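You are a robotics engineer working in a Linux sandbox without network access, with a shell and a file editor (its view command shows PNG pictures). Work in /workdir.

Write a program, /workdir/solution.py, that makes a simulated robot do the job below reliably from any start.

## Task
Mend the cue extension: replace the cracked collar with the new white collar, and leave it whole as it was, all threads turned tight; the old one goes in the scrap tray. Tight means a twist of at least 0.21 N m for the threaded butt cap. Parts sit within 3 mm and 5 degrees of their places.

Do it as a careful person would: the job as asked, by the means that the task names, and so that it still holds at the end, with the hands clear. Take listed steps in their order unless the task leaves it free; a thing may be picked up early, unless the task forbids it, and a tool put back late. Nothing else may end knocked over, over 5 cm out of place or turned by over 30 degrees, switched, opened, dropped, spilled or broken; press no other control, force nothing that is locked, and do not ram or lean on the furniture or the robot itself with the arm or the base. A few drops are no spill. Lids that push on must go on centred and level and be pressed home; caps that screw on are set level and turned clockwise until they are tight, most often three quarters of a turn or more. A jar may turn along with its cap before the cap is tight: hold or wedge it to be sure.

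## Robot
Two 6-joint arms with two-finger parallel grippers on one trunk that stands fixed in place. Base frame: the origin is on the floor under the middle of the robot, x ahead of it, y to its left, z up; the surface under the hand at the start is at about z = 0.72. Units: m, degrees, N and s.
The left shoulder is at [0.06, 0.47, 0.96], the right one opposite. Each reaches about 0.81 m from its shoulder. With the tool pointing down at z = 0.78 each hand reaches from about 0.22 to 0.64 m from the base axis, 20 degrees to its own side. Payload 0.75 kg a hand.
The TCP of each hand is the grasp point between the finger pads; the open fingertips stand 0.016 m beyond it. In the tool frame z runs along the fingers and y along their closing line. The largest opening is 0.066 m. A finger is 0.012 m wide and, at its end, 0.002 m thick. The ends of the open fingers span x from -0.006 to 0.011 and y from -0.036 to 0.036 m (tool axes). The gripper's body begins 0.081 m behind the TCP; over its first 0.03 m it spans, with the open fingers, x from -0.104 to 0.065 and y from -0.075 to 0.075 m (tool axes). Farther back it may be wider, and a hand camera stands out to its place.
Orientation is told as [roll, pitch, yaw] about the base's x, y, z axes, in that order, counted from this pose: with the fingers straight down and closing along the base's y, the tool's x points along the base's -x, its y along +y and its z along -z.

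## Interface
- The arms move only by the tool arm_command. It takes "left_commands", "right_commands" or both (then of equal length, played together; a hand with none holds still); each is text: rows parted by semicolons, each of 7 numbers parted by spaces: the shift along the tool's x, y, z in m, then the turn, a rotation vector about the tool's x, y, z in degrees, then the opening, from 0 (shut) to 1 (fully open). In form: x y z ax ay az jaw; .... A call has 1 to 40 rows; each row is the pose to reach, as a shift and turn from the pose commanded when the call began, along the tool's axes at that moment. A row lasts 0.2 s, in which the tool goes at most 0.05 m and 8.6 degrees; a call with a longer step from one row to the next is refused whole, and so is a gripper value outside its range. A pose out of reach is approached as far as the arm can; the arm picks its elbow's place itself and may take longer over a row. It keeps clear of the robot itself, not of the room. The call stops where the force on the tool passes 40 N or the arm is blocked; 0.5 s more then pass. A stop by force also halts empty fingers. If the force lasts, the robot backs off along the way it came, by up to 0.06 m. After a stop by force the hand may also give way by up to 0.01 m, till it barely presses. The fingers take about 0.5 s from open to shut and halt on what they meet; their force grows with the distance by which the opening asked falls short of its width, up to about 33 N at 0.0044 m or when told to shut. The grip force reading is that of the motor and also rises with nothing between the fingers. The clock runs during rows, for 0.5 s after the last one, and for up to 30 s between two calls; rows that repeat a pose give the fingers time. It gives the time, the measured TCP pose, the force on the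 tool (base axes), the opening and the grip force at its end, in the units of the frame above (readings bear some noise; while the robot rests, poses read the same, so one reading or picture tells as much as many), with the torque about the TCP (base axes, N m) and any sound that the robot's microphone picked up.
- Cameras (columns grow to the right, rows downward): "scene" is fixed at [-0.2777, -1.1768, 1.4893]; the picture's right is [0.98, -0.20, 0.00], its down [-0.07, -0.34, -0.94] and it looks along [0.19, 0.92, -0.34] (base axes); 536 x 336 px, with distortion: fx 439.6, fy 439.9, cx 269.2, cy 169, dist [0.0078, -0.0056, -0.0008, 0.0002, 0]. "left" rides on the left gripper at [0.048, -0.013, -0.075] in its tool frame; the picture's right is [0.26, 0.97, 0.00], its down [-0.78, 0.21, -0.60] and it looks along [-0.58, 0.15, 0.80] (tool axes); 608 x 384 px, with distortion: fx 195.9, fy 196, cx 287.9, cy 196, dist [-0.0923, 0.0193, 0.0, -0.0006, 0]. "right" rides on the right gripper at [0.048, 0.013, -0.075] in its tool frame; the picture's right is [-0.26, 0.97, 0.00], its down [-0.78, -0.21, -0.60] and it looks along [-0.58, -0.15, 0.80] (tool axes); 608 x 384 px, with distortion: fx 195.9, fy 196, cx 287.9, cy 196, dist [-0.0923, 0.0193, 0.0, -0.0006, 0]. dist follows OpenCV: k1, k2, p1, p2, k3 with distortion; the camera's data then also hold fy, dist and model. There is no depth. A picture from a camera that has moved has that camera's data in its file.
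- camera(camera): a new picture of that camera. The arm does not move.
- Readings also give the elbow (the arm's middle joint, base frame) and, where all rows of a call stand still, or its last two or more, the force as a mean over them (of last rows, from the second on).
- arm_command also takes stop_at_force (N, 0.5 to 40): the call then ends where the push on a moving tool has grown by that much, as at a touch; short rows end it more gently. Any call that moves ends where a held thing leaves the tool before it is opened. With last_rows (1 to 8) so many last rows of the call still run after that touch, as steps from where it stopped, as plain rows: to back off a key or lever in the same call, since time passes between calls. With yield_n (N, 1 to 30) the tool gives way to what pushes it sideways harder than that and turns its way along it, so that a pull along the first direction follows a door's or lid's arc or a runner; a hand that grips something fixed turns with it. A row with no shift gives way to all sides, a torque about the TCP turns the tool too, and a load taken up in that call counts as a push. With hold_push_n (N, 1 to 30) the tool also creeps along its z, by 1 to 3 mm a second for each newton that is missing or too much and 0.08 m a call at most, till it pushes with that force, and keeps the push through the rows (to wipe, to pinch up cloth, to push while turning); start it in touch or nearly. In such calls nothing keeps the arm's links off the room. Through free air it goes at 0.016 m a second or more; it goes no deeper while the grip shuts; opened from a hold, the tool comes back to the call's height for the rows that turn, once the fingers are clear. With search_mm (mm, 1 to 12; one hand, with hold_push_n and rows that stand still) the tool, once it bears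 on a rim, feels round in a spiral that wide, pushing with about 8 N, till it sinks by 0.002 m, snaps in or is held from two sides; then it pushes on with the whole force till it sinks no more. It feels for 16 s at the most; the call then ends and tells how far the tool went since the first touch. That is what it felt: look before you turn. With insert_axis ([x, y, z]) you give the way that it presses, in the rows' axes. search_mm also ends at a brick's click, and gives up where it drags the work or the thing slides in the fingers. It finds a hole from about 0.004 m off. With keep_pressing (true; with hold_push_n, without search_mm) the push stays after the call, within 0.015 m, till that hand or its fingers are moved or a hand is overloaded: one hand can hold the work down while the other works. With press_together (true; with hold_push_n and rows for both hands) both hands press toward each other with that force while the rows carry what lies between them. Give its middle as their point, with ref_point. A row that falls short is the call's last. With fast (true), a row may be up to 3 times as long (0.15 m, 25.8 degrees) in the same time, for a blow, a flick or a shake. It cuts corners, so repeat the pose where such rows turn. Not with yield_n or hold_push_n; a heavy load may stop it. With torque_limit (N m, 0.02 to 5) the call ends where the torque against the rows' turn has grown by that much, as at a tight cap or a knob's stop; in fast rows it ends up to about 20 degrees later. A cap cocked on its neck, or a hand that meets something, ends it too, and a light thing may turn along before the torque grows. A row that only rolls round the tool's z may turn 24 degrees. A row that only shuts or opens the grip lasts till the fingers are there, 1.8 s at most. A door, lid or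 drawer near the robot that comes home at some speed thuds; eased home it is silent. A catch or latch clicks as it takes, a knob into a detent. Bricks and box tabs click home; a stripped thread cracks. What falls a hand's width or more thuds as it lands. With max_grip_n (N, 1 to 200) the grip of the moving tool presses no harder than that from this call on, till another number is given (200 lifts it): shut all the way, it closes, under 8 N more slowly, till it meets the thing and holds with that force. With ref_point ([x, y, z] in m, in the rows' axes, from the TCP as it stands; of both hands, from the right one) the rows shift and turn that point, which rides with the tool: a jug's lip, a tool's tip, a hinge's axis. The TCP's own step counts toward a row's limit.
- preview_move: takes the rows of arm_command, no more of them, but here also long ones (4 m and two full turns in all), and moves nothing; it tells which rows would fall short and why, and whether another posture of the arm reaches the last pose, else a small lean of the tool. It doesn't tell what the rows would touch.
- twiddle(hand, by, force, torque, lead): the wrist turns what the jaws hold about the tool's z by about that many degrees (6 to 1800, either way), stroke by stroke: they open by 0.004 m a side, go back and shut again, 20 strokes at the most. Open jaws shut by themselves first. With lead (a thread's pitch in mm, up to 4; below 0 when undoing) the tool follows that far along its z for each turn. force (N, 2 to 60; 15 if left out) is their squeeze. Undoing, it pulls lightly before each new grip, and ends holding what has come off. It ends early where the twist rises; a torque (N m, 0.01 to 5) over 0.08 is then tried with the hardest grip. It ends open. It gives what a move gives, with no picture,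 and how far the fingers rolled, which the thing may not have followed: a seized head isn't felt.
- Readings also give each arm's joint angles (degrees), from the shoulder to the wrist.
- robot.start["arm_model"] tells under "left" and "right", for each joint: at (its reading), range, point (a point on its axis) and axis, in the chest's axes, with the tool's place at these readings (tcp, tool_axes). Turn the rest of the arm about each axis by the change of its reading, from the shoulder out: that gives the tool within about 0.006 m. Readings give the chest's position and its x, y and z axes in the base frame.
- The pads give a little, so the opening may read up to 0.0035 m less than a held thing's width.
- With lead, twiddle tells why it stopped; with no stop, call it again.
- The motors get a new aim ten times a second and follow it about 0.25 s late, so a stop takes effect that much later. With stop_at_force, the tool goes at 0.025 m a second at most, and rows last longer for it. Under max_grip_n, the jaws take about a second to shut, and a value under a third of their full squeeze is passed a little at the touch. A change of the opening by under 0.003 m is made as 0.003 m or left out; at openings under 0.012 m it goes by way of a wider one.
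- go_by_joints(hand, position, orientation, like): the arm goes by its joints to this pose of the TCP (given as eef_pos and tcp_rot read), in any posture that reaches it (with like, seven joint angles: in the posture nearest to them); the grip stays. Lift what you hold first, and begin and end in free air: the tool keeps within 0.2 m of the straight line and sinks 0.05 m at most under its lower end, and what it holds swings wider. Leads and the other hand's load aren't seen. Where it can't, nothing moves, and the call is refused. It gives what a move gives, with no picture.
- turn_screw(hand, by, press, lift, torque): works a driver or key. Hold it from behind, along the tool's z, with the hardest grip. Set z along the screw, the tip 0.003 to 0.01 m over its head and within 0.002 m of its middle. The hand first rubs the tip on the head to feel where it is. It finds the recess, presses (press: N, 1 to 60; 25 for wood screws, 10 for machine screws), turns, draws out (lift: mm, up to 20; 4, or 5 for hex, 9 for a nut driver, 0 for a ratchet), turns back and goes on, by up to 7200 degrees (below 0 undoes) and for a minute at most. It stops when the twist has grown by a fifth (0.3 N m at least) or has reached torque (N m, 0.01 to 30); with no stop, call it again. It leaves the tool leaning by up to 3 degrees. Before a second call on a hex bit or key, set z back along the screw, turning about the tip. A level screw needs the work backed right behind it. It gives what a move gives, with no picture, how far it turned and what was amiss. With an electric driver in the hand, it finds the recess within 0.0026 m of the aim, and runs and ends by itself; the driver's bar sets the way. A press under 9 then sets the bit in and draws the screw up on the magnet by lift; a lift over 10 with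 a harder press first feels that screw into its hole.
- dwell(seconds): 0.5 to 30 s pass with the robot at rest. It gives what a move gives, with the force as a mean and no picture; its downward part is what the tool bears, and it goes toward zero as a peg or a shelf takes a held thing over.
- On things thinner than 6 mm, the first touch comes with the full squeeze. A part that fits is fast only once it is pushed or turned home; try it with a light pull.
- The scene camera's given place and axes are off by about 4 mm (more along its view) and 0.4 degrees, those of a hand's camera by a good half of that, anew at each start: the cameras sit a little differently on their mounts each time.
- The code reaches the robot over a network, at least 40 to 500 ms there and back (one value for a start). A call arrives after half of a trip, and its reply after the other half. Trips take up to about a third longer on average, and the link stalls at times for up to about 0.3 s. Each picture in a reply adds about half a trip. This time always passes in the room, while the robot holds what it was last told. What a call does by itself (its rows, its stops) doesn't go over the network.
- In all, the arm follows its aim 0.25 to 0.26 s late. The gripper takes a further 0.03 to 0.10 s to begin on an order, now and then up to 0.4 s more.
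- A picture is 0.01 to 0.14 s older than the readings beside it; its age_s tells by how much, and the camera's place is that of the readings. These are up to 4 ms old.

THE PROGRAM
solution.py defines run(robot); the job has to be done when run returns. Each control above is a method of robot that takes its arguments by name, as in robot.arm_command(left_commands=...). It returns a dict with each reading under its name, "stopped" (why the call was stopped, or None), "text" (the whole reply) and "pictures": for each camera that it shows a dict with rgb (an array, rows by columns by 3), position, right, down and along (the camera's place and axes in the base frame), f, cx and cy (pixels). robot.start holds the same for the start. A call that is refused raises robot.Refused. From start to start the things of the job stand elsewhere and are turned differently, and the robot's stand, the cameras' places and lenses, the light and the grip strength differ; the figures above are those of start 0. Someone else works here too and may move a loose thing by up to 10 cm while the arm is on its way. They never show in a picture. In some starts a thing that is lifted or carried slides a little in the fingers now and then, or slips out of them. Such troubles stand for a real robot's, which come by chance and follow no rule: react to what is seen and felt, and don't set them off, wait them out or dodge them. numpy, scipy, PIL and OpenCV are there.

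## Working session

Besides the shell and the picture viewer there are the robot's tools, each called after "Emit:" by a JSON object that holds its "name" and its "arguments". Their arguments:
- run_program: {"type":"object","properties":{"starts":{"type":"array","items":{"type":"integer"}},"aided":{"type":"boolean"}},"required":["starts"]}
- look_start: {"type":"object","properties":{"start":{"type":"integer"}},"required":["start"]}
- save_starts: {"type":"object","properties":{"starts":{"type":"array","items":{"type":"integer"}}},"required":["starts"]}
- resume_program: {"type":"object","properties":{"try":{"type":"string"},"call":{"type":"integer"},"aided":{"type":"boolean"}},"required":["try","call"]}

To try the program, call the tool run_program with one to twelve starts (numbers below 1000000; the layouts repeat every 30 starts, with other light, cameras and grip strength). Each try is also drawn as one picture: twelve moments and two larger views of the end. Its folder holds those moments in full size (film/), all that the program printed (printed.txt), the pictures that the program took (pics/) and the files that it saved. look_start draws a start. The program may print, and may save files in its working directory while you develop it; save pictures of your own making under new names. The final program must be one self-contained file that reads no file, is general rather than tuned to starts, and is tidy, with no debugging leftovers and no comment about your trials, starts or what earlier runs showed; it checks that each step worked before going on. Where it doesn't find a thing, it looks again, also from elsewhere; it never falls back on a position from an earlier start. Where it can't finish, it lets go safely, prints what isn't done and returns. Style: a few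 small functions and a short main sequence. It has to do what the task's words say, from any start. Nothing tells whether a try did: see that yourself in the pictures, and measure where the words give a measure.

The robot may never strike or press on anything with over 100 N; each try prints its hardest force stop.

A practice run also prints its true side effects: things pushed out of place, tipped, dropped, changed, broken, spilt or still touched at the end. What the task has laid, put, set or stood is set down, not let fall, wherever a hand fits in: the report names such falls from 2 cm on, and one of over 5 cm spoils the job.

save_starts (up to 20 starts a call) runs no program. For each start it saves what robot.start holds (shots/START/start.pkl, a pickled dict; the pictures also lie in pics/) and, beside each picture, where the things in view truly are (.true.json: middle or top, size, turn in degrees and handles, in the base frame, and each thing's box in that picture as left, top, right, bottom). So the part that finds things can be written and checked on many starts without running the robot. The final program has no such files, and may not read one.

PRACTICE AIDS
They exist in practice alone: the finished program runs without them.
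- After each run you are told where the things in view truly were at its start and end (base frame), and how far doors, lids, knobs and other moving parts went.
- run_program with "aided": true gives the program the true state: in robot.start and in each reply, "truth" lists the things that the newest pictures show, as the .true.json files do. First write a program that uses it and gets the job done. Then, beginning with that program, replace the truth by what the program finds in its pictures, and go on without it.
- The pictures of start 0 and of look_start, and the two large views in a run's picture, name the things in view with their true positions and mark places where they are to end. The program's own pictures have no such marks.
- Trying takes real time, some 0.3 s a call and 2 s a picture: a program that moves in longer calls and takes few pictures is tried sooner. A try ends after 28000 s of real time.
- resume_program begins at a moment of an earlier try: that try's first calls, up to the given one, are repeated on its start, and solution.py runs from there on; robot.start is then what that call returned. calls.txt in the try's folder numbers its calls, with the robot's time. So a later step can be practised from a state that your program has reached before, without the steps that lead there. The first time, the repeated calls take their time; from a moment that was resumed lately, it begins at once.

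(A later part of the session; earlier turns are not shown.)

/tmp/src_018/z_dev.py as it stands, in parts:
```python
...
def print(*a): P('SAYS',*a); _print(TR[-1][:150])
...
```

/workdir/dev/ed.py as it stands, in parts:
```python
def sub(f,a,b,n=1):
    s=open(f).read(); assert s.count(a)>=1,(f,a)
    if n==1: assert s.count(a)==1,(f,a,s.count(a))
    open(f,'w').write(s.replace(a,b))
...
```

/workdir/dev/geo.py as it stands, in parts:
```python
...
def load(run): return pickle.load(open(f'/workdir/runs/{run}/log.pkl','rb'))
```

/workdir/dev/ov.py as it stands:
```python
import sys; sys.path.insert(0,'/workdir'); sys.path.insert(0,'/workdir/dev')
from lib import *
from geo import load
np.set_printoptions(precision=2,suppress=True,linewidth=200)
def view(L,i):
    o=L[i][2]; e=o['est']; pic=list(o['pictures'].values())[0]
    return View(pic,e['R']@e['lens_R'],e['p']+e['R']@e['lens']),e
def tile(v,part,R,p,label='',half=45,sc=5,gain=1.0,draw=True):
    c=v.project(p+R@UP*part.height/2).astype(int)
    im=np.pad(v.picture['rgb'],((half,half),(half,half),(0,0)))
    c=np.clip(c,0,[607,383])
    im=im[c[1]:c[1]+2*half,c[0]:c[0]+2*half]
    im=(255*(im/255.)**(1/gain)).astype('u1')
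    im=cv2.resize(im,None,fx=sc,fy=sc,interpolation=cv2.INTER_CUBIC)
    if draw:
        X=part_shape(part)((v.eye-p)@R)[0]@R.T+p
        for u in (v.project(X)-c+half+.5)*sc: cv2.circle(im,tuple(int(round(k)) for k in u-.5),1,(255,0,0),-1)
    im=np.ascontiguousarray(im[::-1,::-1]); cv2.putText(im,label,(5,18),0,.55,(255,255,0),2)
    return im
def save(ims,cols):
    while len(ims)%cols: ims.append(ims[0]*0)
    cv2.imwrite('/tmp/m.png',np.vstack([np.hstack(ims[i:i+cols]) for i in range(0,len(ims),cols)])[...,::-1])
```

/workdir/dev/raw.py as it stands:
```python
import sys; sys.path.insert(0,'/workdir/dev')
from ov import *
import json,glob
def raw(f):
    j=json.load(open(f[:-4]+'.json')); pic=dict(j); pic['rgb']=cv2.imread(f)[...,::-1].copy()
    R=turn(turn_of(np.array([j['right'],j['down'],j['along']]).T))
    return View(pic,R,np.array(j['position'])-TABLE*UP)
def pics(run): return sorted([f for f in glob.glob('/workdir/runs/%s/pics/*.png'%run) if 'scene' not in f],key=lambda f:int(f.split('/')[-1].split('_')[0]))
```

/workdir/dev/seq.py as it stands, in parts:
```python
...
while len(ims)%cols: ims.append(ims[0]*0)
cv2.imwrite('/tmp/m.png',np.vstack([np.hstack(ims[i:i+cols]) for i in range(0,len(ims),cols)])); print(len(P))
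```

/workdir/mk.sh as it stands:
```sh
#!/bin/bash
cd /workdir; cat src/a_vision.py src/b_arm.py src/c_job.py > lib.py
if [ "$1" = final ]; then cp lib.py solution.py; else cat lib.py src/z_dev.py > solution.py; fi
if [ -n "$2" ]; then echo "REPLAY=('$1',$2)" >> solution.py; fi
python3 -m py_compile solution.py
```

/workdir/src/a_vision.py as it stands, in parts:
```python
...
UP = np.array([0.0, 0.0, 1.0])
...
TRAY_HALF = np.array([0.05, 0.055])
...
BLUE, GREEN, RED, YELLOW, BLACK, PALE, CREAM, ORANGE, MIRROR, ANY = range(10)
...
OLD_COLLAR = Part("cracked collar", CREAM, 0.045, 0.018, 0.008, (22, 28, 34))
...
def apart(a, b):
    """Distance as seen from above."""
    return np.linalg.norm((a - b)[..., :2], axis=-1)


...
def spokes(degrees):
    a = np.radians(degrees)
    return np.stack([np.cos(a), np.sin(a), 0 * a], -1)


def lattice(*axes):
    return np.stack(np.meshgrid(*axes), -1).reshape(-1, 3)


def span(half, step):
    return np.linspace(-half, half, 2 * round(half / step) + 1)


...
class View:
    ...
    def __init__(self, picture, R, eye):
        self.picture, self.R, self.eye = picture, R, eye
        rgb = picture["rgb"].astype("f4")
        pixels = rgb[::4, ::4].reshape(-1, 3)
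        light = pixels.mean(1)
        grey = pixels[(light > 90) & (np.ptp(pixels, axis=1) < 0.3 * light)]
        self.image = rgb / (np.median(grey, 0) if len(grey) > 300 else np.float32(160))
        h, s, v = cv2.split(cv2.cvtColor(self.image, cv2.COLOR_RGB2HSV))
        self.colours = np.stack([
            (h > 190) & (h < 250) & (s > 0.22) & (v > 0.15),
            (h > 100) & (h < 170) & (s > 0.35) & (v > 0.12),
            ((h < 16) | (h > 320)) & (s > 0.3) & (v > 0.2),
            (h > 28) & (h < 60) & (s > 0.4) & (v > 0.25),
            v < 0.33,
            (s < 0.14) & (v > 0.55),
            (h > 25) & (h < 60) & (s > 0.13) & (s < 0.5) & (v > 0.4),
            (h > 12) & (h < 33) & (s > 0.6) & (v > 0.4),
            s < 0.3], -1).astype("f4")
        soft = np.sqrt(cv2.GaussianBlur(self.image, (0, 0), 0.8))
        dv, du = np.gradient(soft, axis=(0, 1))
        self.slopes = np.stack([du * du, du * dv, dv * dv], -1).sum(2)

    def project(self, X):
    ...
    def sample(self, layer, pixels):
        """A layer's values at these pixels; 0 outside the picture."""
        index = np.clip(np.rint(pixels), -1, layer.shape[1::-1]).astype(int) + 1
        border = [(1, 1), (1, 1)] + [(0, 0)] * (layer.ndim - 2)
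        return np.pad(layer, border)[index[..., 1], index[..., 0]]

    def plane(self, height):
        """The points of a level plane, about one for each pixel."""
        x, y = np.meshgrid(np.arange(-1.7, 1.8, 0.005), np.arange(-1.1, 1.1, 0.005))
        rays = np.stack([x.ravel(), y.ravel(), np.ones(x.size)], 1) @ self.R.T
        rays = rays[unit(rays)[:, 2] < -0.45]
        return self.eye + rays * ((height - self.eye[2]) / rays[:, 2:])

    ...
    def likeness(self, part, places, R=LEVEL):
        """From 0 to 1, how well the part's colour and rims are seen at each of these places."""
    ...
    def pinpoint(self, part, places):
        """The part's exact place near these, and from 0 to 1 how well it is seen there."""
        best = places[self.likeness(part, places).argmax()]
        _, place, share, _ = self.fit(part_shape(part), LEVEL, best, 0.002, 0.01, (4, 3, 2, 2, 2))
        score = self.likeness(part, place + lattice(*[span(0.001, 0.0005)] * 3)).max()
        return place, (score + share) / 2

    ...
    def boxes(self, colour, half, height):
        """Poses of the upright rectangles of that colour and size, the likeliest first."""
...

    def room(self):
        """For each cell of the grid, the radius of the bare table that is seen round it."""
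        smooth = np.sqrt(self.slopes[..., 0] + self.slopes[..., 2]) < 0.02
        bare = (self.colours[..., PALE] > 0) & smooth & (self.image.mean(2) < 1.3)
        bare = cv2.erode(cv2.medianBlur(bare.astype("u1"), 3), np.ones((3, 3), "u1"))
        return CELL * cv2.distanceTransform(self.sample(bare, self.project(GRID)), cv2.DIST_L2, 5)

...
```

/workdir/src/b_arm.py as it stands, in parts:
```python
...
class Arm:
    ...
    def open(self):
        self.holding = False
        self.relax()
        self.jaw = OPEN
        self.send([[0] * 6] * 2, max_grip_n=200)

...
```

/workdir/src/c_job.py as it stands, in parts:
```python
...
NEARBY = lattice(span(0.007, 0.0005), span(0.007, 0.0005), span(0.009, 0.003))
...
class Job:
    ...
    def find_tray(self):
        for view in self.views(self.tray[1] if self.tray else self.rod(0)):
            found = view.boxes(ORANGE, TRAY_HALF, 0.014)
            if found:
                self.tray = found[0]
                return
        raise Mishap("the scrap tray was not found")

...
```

```bash
cd /workdir; cat > /tmp/c1.py <<'E'
import sys; sys.path.insert(0,'/workdir/dev')
from raw import *
out=[]
for f in pics('019_start2067'):
    n=int(f.split('/')[-1].split('_')[0])
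    if not (240<n<345 or n>600): continue
    v=raw(f); tray=np.array([.455,-.1,0]) if 2067%30 not in (3,7,27) else np.array([.505,0,0])
    if apart(v.eye,tray)>.2: continue
    pl=v.plane(OLD_COLLAR.height)-OLD_COLLAR.height*UP; pl=pl[apart(pl,tray)<.06]
    if not len(pl): continue
    sc=v.likeness(OLD_COLLAR,pl); best=pl[sc.argmax()]
    place,q=v.pinpoint(OLD_COLLAR,best+NEARBY)
    c=v.project(place+.018*UP); rgb=v.picture['rgb']
    top=v.sample(rgb,v.project(place+.0105*spokes(np.arange(30,360,60))+.0176*UP)).mean(0)
    tint=v.sample(v.colours[...,CREAM],v.project(place+.0105*spokes(np.arange(30,360,60))+.0176*UP)).mean()
    print(n,'like %.2f q %.2f'%(sc.max(),q),(place*1e3).round(),top.round(),'tint %.2f'%tint)
    x,y=np.clip(c.astype(int),[45,45],[560,338]); im=cv2.resize(rgb[y-45:y+45,x-45:x+45,::-1],None,fx=2,fy=2); cv2.putText(im,'%d %.2f'%(n,q),(2,14),0,.5,(255,0,0),1); out.append(im)
while len(out)%7: out.append(out[0]*0)
cv2.imwrite('/tmp/m.png',np.vstack([np.hstack(out[i:i+7]) for i in range(0,len(out),7)]))
E
python3 /tmp/c1.py
```

```text
248 like 0.14 q 0.34 [565.  21.   4.] [150. 138. 123.] tint 0.17
263 like 0.18 q 0.29 [488.  22. -10.] [204. 116.  64.] tint 0.00
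264 like 0.17 q 0.36 [466.  22.  -1.] [186. 101.  52.] tint 0.00
277 like 0.45 q 0.56 [512. -18.  -6.] [216. 206. 188.] tint 0.00
280 like 0.46 q 0.58 [512. -18.  -6.] [223. 212. 195.] tint 0.00
283 like 0.48 q 0.56 [519.  -7.   1.] [214. 197. 171.] tint 0.17
285 like 0.68 q 0.84 [518.  -4.   3.] [201. 185. 159.] tint 0.50
292 like 0.39 q 0.45 [543. -19.  -3.] [162. 135. 100.] tint 0.67
298 like 0.16 q 0.35 [468.  18. -10.] [232. 132.  77.] tint 0.00
299 like 0.17 q 0.32 [466.  25.   6.] [213. 123.  73.] tint 0.00
312 like 0.64 q 0.74 [510. -19.  -2.] [235. 225. 206.] tint 0.00
315 like 0.35 q 0.24 [546.   4.  -0.] [124.  81.  61.] tint 0.17
316 like 0.45 q 0.57 [514. -19.   1.] [155. 116.  92.] tint 0.17
321 like 0.61 q 0.56 [514. -14.  -8.] [208. 190. 172.] tint 0.00
323 like 0.42 q 0.38 [507. -11.   1.] [239. 219. 197.] tint 0.00
327 like 0.53 q 0.60 [519. -38.  -8.] [205. 193. 174.] tint 0.00
329 like 0.39 q 0.38 [499. -17. -11.] [216. 206. 188.] tint 0.00
331 like 0.67 q 0.79 [513. -27.  -9.] [222. 209. 190.] tint 0.00
333 like 0.45 q 0.68 [510. -20.  -5.] [197. 187. 171.] tint 0.00
335 like 0.47 q 0.33 [500. -18.  -6.] [168. 128.  90.] tint 0.33
338 like 0.56 q 0.52 [530. -18.  -3.] [151. 105.  71.] tint 0.17
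342 like 0.51 q 0.37 [511. -21.  -5.] [210. 200. 182.] tint 0.00
344 like 0.05 q 0.15 [559. -31.  -4.] [104.  66.  40.] tint 0.00
608 like 0.22 q 0.35 [531.  31.  -8.] [180. 100.  50.] tint 0.00
624 like 0.50 q 0.76 [511. -20.  -5.] [218. 208. 190.] tint 0.00
627 like 0.58 q 0.57 [510.  -6.  -7.] [219. 199. 180.] tint 0.00
631 like 0.63 q 0.61 [518. -36.  -7.] [211. 200. 180.] tint 0.00
633 like 0.45 q 0.63 [486. -14.  -4.] [164. 127.  92.] tint 0.33
635 like 0.72 q 0.72 [513. -27.  -8.] [233. 220. 200.] tint 0.00
641 like 0.51 q 0.67 [510. -22.  -5.] [227. 216. 197.] tint 0.00
643 like 0.53 q 0.73 [511. -20.  -5.] [228. 216. 198.] tint 0.00
646 like 0.50 q 0.45 [526. -15.   3.] [152. 106.  71.] tint 0.17
648 like 0.66 q 0.79 [518.  -7.   3.] [211. 193. 164.] tint 0.33
653 like 0.48 q 0.44 [549.  28.   8.] [114.  80.  64.] tint 0.33
658 like 0.18 q 0.33 [465.  23.  -9.] [208. 116.  66.] tint 0.00
659 like 0.19 q 0.35 [460.  26.   2.] [193. 108.  60.] tint 0.00
672 like 0.52 q 0.68 [507. -16.  -5.] [228. 217. 199.] tint 0.00
675 like 0.58 q 0.52 [504.  -1.  -7.] [233. 213. 192.] tint 0.00
677 like 0.52 q 0.69 [509.  -7.  -8.] [217. 199. 180.] tint 0.00
679 like 0.64 q 0.70 [510.  -8.  -7.] [212. 194. 177.] tint 0.00
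```

View /tmp/m.png

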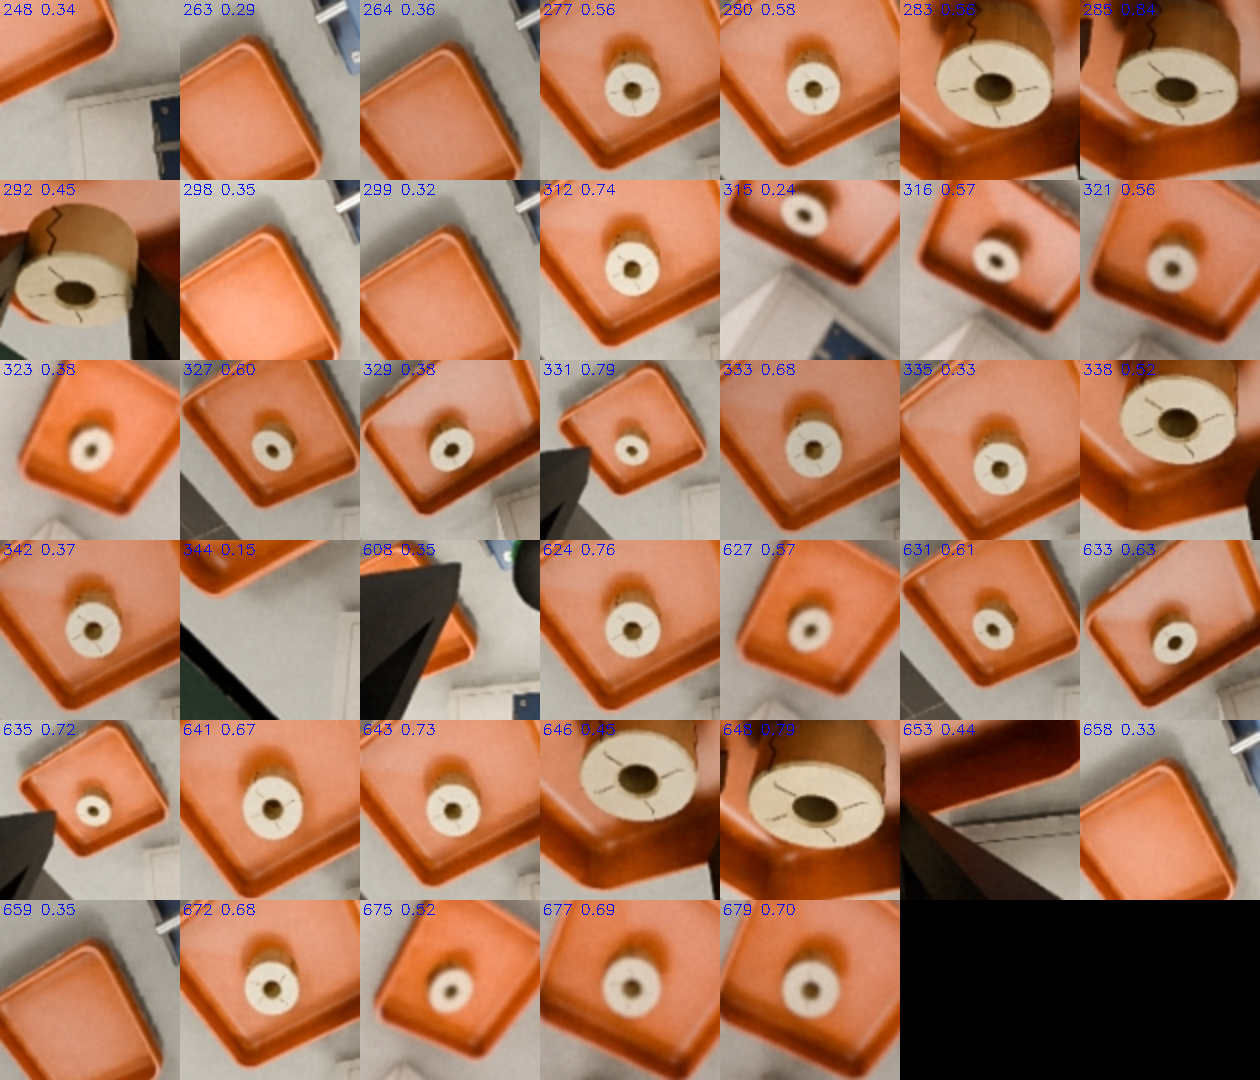

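```bash
cd /workdir; python3 - <<'E'
import sys; sys.path.insert(0,'dev')
from ed import *
sub(A,"""        self.colours = np.stack([
""","""        pale = (s < 0.14) & (v > 0.55)
        cream = (h > 25) & (h < 60) & (s > 0.13) & (s < 0.5) & (v > 0.4)
        self.colours = np.stack([
""")
sub(A,"""            (s < 0.14) & (v > 0.55),
            (h > 25) & (h < 60) & (s > 0.13) & (s < 0.5) & (v > 0.4),
            (h > 12) & (h < 33) & (s > 0.6) & (v > 0.4),
""","""            pale,
            np.maximum(cream, 0.5 * pale),  # glare bleaches it
            (h > 10) & (h < 30) & (s > 0.33) & (v > 0.4),
""")
sub(A,"""    def room(self):
""","""    def tray(self):
        \"\"\"The scrap tray's pose, if it is plainly seen from near by, or None.\"\"\"
        floor = lattice(span(0.044, 0.004), span(0.048, 0.004), 0.014)
        for R, p in self.boxes(ORANGE, TRAY_HALF, 0.014):
            orange = self.sample(self.colours[..., ORANGE], self.project(p + floor @ R.T))
            if orange.mean() > 0.45 and apart(p, self.eye) < 0.35:
                return R, p
        return None

    def room(self):
""")
sub(C,"""            found = view.boxes(ORANGE, TRAY_HALF, 0.014)
            if found:
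                self.tray = found[0]
                return
""","""            if found := view.tray():
                self.tray = found
                return
""")
E
cp /tmp/final_019.py /tmp/keep.py; cat src/a_vision.py src/b_arm.py src/c_job.py > lib.py; head -5 dev/ov.py; python3 /tmp/c1.py | awk '{print $1,$3,$5}' | tr '\n' ';'; echo; cat dev/bench.py
```

```text
import sys; sys.path.insert(0,'/workdir'); sys.path.insert(0,'/workdir/dev')
from lib import *
from geo import load
np.set_printoptions(precision=2,suppress=True,linewidth=200)
def view(L,i):
248 0.28 0.40;263 0.29 0.31;264 0.29 0.35;277 0.89 0.87;280 0.81 0.88;283 0.81 0.81;285 0.82 0.87;292 0.39 0.45;298 0.31 0.32;299 0.30 0.34;312 0.81 0.85;315 0.78 0.69;316 0.78 0.73;321 0.83 0.76;323 0.78 0.76;327 0.80 0.85;329 0.75 0.84;331 0.75 0.93;333 0.91 0.85;335 0.87 0.81;338 0.82 0.85;342 0.93 0.86;344 0.07 0.16;608 0.29 0.38;624 0.94 0.88;627 0.89 0.79;631 0.80 0.87;633 0.76 0.82;635 0.90 0.90;641 0.89 0.84;643 0.82 0.90;646 0.83 0.81;648 0.79 0.87;653 0.48 0.46;658 0.32 0.30;659 0.30 0.28;672 0.78 0.79;675 0.87 0.77;677 0.94 0.81;679 0.92 0.79;
import sys; sys.path.insert(0,'/workdir/dev')
from ov import *
import pickle,re,glob,time,os
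ALL=(*UPPER_PARTS,OLD_COLLAR,NEW_COLLAR)
KEY={'butt cap':'butt cap','blue ring':'blue','brass weight':'brass','red sleeve':'sleeve','silver ring':'silver'}
def nums(s): return np.array(re.findall(r'-?\d+\.?\d*',s.replace('float64','')),float)
Q=[]; _p=View.pinpoint
def pp(s,part,places): r=_p(s,part,places); Q.append(r); return r
View.pinpoint=pp
rng=np.random.default_rng(0); out=[]; IMS=[]; ABS={}
for d in sorted(sum((glob.glob('/workdir/runs/'+a+'*') for a in sys.argv[1:]),[])):
    L=pickle.load(open(d+'/log.pkl','rb')); f=d+'/trace.txt' if os.path.exists(d+'/trace.txt') else d+'/printed.txt'
    class Rb: Refused=KeyError; start=L[0][2]
    j=Job(Rb); part=NEW_COLLAR; T={}; n=0
    rod=np.array([t for t in L[0][2]['truth'] if 'sleeve' in t['name'] or 'cap' in t['name'] or 'bumper' in t['name']][0]['centre'])*FLAT
    for l in open(f):
        w=l.split()
        if len(w)<3 or not l.startswith('#'): continue
        i=int(w[0][1:])
        while n<=i:
            for t in L[n][2].get('truth') or []:
                for p in ALL:
                    if KEY.get(p.name,p.name) in t['name']: T[p]=(np.array(t['centre'])-(TABLE+p.height/2)*UP,t['tilt'])
            n+=1
        if w[1]=='vise' and 'array' in l: v=nums(l.split('vise')[1]); j.vise=turn(UP*np.radians(v[3])),v[:3]/1e3
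        if w[1] in('TAKE_OFF','SCRAP','PUT_ON'): part=[p for p in ALL if p.name==' '.join(w[2:])][0]
        if w[1] not in('spot','measure') or part not in T: continue
        off=j.vise[1]-rod; j.places={p:T[p][0]+off for p in T}; true=j.places[part]; v,e=view(L,i); Q.clear()
        if w[1]=='spot':
            if j.on_rod(true) and 'None' not in l:
                order=[NEW_COLLAR,*reversed(UPPER_PARTS)]; nxt=order[(order.index(part) if part in order else 0)+1:][:1]
                if nxt:
                    pl,q=_p(v,nxt[0],j.rod(0)+lattice(*ON_AXIS,np.arange(nxt[0].seat-.003,ROD_TOP+.002,.001))); ABS.setdefault(nxt[0].name,[]).append((round(q,2),round((pl[2]-nxt[0].seat)*1e3)))
            r=j.spot(v,part,true); tq=max([q for p,q in Q if apart(p,true)<.025]+[0]); fq=max([q for p,q in Q if apart(p,true)>=.025]+[0])
            for p,q in Q:
                if apart(p,true)>=.025 and q>.72: IMS.append((q,tile(v,part,LEVEL,p,'%s %d %s %.2f'%(d[-2:],i,part.name[:4],q),30,3)))
            out.append(('spot',d[-11:],i,part.name,j.on_rod(true),tq,fq,r is not None and apart(r,true)<.025,r is not None and apart(r,true)>=.025,0 if r is None else (r[2]-true[2])*1e3,'None' not in l,apart(v.eye,true)))
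        else:
            old=nums(l.split('[')[1])[:3]/1e3; place=old*FLAT+true[2]*UP+rng.uniform(-.003,.003,3)
            r,q=v.pinpoint(part,j.rod(place[2])+lattice(*ON_AXIS,span(.006,.0005)) if j.on_rod(true) else place+NEARBY)
            out.append(('measure',d[-11:],i,part.name,j.on_rod(true),q,(r[2]-true[2])*1e3,(old[2]-true[2])*1e3))
IMS.sort(key=lambda t:-t[0]); save([t[1] for t in IMS[:54]],9)
pickle.dump(out,open('/tmp/bench.pkl','wb'))
for p in ALL:
    for rodded in (0,1):
        S=[o for o in out if o[0]=='spot' and o[3]==p.name and o[4]==rodded]; M=[o for o in out if o[0]=='measure' and o[3]==p.name and o[4]==rodded]
        if S and M: print('%-14s rod%d spot n%d ok%d false%d tq %s fq %s dz %s | measure n%d q %s dz %s old %s'%(p.name,rodded,len(S),sum(o[7] for o in S),sum(o[8] for o in S),np.percentile([o[5] for o in S if o[5]],[0,20,50]),np.percentile([o[6] for o in S],[50,90,100]),np.percentile([o[9] for o in S],[0,100]).round(),len(M),np.percentile([o[5] for o in M],[0,50]),np.percentile([o[6] for o in M],[0,50,100]).round(1),np.percentile([o[7] for o in M],[0,50,100]).round(1)))
for k in ABS: print('absent',k,[(float(a),b) for a,b in sorted(ABS[k])[-4:]])
for o in out:
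    if o[0]=='spot' and (o[8] or not o[7] and o[-1]<.12): print(o[1:5],'%.2f %.2f'%o[5:7],'FALSE' if o[8] else 'miss','%.2f'%o[-1])
```

```bash
cd /workdir; sed -e "s/if w\[1\] not in('spot','measure') or part not in T: continue/if w[1] not in('spot','measure') or part not in T or part is not OLD_COLLAR: continue/" dev/bench.py > /tmp/bench2.py; sed -i 's/^IMS.sort.*/IMS.sort(key=lambda t:-t[0]); print("tiles",len(IMS)); IMS and save([t[1] for t in IMS[:27]],9)/' /tmp/bench2.py; time python3 /tmp/bench2.py 016 017 018 2>&1 | tail -20
cat > /tmp/t2.py <<'E'
import sys; sys.path.insert(0,'/workdir/dev')
from raw import *
for f in pics('019_start2067'):
    n=int(f.split('/')[-1].split('_')[0])
    if 240<n<345 or n<25:
        t=raw(f).tray(); print(n,t and (t[1][:2]*1e3).round(),end='; ')
E
python3 /tmp/t2.py
```

```text
Traceback (most recent call last):
  File "/tmp/bench2.py", line 15, in <module>
    rod=np.array([t for t in L[0][2]['truth'] if 'sleeve' in t['name'] or 'cap' in t['name'] or 'bumper' in t['name']][0]['centre'])*FLAT
                 ~~~~~~~~~~~~~~~~~~~~~~~~~~~~~~~~~~~~~~~~~~~~~~~~~~~~~~~~~~~~~~~~~~~~~~~~~~~~~~~~~~~~~~~~~~~~~~~~~~~~~^^^
IndexError: list index out of range
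0 None; 0 [484. -12.]; 5 [496. -12.]; 8 [504.   0.]; 9 [508.  -8.]; 10 [504.   0.]; 12 None; 15 [500.   0.]; 17 [512.   0.]; 20 [500. -16.]; 22 [504. -24.]; 243 None; 246 [512.   0.]; 248 [500. -12.]; 251 None; 253 None; 259 [516.  -4.]; 261 None; 263 [508. -28.]; 264 [508. -28.]; 277 [500. -12.]; 280 [500. -12.]; 283 [512. -20.]; 285 [516. -24.]; 292 [508.  -4.]; 296 None; 298 [508. -28.]; 299 [508. -28.]; 312 [500. -12.]; 315 [496. -12.]; 316 [496. -12.]; 318 [492. -12.]; 319 [492. -12.]; 321 [500.  -8.]; 323 [496.   0.]; 327 [504. -24.]; 329 [484.  -8.]; 331 [500. -16.]; 333 [500. -12.]; 335 [500. -12.]; 338 [512.  -8.]; 342 [500. -12.]; 344 None; 
real	0m26.687s
user	0m25.393s
sys	0m2.220s
```

```bash
cd /workdir; sed -i "s/rod=np.array(\[t for t in L\[0\]\[2\]\['truth'\] if/rod=np.array([t for e in L[:30] for t in e[2].get('truth') or [] if/" /tmp/bench2.py dev/bench.py; time python3 /tmp/bench2.py 016 017 018 2>&1 | tail -20
```

```text
tiles 0
cracked collar rod0 spot n58 ok58 false0 tq [0.83 0.87 0.88] fq [0.35 0.54 0.64] dz [-13.   3.] | measure n32 q [0.73 0.84] dz [-1.7 -1.1  2.8] old [-1.9 -1.   2.4]
cracked collar rod1 spot n30 ok30 false0 tq [0.81 0.82 0.83] fq [0. 0. 0.] dz [0. 4.] | measure n56 q [0.69 0.74] dz [-1.2 -0.7  1.9] old [-1.2 -0.7  1.9]
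absent silver ring [(0.85, -3), (0.85, -3), (0.86, -4), (0.86, -4)]
real	0m54.881s
user	0m57.038s
sys	0m4.510s
```

```bash
cd /workdir; sed -i -e "s/or part is not OLD_COLLAR: continue/or part not in (TRIM,NEW_COLLAR): continue/" /tmp/bench2.py; cat >> /tmp/bench2.py <<'E'
print(sorted(ABS['silver ring']))
print(sorted((round(float(o[5]),2),round(float(o[9]),1)) for o in out if o[0]=='spot' and o[3]=='silver ring' and o[4]))
E
time python3 /tmp/bench2.py 016 017 018 2>&1 | sed 's/np.float64//g' | tail -20
```

```text
('17_start129', 14, 'white collar', np.False_) 0.00 0.40 miss 0.10
('17_start129', 16, 'white collar', np.False_) 0.00 0.43 miss 0.07
('17_start129', 18, 'white collar', np.False_) 0.00 0.34 miss 0.11
('17_start130', 14, 'white collar', np.False_) 0.00 0.40 miss 0.04
('17_start130', 16, 'white collar', np.False_) 0.45 0.53 miss 0.04
('17_start130', 18, 'white collar', np.False_) 0.00 0.44 miss 0.05
('17_start131', 14, 'white collar', np.False_) 0.00 0.37 miss 0.11
('17_start131', 16, 'white collar', np.False_) 0.00 0.50 miss 0.07
('17_start132', 14, 'white collar', np.False_) 0.00 0.40 miss 0.09
('17_start132', 16, 'white collar', np.False_) 0.00 0.51 miss 0.04
('17_start133', 18, 'white collar', np.False_) 0.00 0.47 miss 0.07
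('18_start155', 14, 'white collar', np.False_) 0.25 0.51 miss 0.10
('18_start168', 14, 'white collar', np.False_) 0.00 0.44 miss 0.06
('18_start168', 16, 'white collar', np.False_) 0.00 0.50 miss 0.05
('18_start168', 18, 'white collar', np.False_) 0.00 0.53 miss 0.11
('18_start175', 14, 'white collar', np.False_) 0.00 0.42 miss 0.08
('18_start175', 16, 'white collar', np.False_) 0.00 0.43 miss 0.05
('18_start175', 18, 'white collar', np.False_) 0.00 0.51 miss 0.08
[((0.77), -3), ((0.79), -3), ((0.8), -3), ((0.8), -3), ((0.81), -3), ((0.81), -2), ((0.82), -3), ((0.82), -3), ((0.82), -3), ((0.82), -3), ((0.82), -3), ((0.82), -2), ((0.82), -2), ((0.83), -3), ((0.83), -3), ((0.83), -3), ((0.84), -2), ((0.84), -2), ((0.84), 0), ((0.85), -3), ((0.85), -3), ((0.85), -2), ((0.85), -2), ((0.86), -3), ((0.86), -3), ((0.86), -2), ((0.87), -4), ((0.88), -3)]
[(0.59, 3.2), (0.66, 4.4), (0.67, 2.2), (0.7, 1.9), (0.71, 3.9), (0.72, 2.7), (0.72, 4.4), (0.73, 0.9), (0.73, 4.0), (0.74, 1.1), (0.75, 1.1), (0.75, 1.5), (0.76, 1.1), (0.76, 1.5), (0.76, 4.2), (0.77, 0.5), (0.77, 1.7), (0.78, 1.2), (0.78, 4.8), (0.79, 0.6), (0.79, 1.1), (0.79, 1.4), (0.79, 1.5), (0.79, 2.1), (0.8, 0.2), (0.81, 2.1), (0.82, -0.1), (0.82, 0.3), (0.82, 0.5), (0.82, 0.7), (0.82, 0.7), (0.83, -0.9), (0.83, -0.8), (0.83, -0.3), (0.83, -0.2), (0.83, -0.0), (0.83, 0.4), (0.83, 0.4), (0.83, 0.9), (0.84, -1.4), (0.84, -1.1), (0.84, -1.1), (0.84, 0.5), (0.84, 0.5), (0.84, 0.5), (0.84, 1.1), (0.85, -1.0), (0.85, -0.7), (0.85, 0.5), (0.86, -0.3), (0.87, -0.5), (0.87, -0.2), (0.87, -0.0), (0.87, 0.2), (0.87, 0.4), (0.88, -0.1)]
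real	3m40.896s
user	3m58.734s
sys	0m18.901s
```

```bash
cd /workdir; head -22 runs/017_start130/trace.txt | cut -c1-170; python3 - <<'E'
import pickle
L=pickle.load(open('/workdir/runs/017_start130/log.pkl','rb'))
print([(t['name'],t['centre']) for e in L[:30] for t in e[2].get('truth') or [] if 'sleeve' in t['name'] or 'cap' in t['name'] or 'bumper' in t['name']][:3])
for i in (0,14,16,18,20): print(i,[(t['name'],t['centre']) for t in L[i][2].get('truth') or [] if 'white' in t['name']])
E
```

```text
#3   FAR z 290.1 [ 0.86  0.37 -9.89] F -4.7
#4 vise (array([467.29, 107.07,  -0.  ]), np.float64(1.6755354884798508))
#4 calibrate left lean 0.0
#6 lens left True [ 49.78 -13.42 -75.41]
#7 vise (array([466.66, 108.47,  -0.  ]), np.float64(1.8191932200148846))
#8   jump [ 1.82 -2.34  0.32] [0.54 0.41 0.01]
#8   vise share 0.10
#10   jump [-2.69  1.27 -0.94] [ 0.08 -0.18  0.1 ]
#10   vise share 0.07
#12   jump [ 2.99 -1.42  1.62] [-0.14  0.44 -0.02]
#14  spot None 0.46 0.34  TRUE [376. 168.   0.] t0
#16  spot None 0.46 0.61  TRUE [376. 168.   0.] t0
#18  spot None 0.51 0.38  TRUE [376. 168.   0.] t0
#20  spot [375.46 157.94  -6.11] 0.96 0.79  TRUE [376. 168.   0.] t0
#22  spot [378.22 162.41  -8.51] 0.98 0.73  TRUE [376. 168.   0.] t0
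#24  tray [512. -44.   0.] 0.0
#24 TAKE_OFF bumper
#26  spot [466.63 108.51 146.77] 0.99 0.88  TRUE [465. 110. 147.] t0
#29  measure [466.82 108.42 146.43] 0.99 0.88  TRUE [465. 110. 147.] t0
#31  measure [466.48 108.83 146.96] 0.95 0.90  TRUE [465. 110. 147.] t0
#34   settle x3 [0.28 1.1  0.87]
#35   shut 0.0269
[('red wooden sleeve', [0.465, 0.11, 0.807]), ('threaded butt cap', [0.465, 0.11, 0.855]), ('push-on bumper', [0.465, 0.11, 0.876])]
0 [('white collar', [0.376, 0.168, 0.729])]
14 [('white collar', [0.376, 0.168, 0.729])]
16 [('white collar', [0.376, 0.168, 0.729])]
18 [('white collar', [0.376, 0.168, 0.729])]
20 [('white collar', [0.376, 0.168, 0.729])]
```

```bash
cd /workdir; ./mk.sh final; cp solution.py /tmp/final_020.py; md5sum solution.py; awk 'length>100' solution.py | wc -l
```

```text
eaaa7a90553615f0f2c98498529637e6  solution.py
0
```

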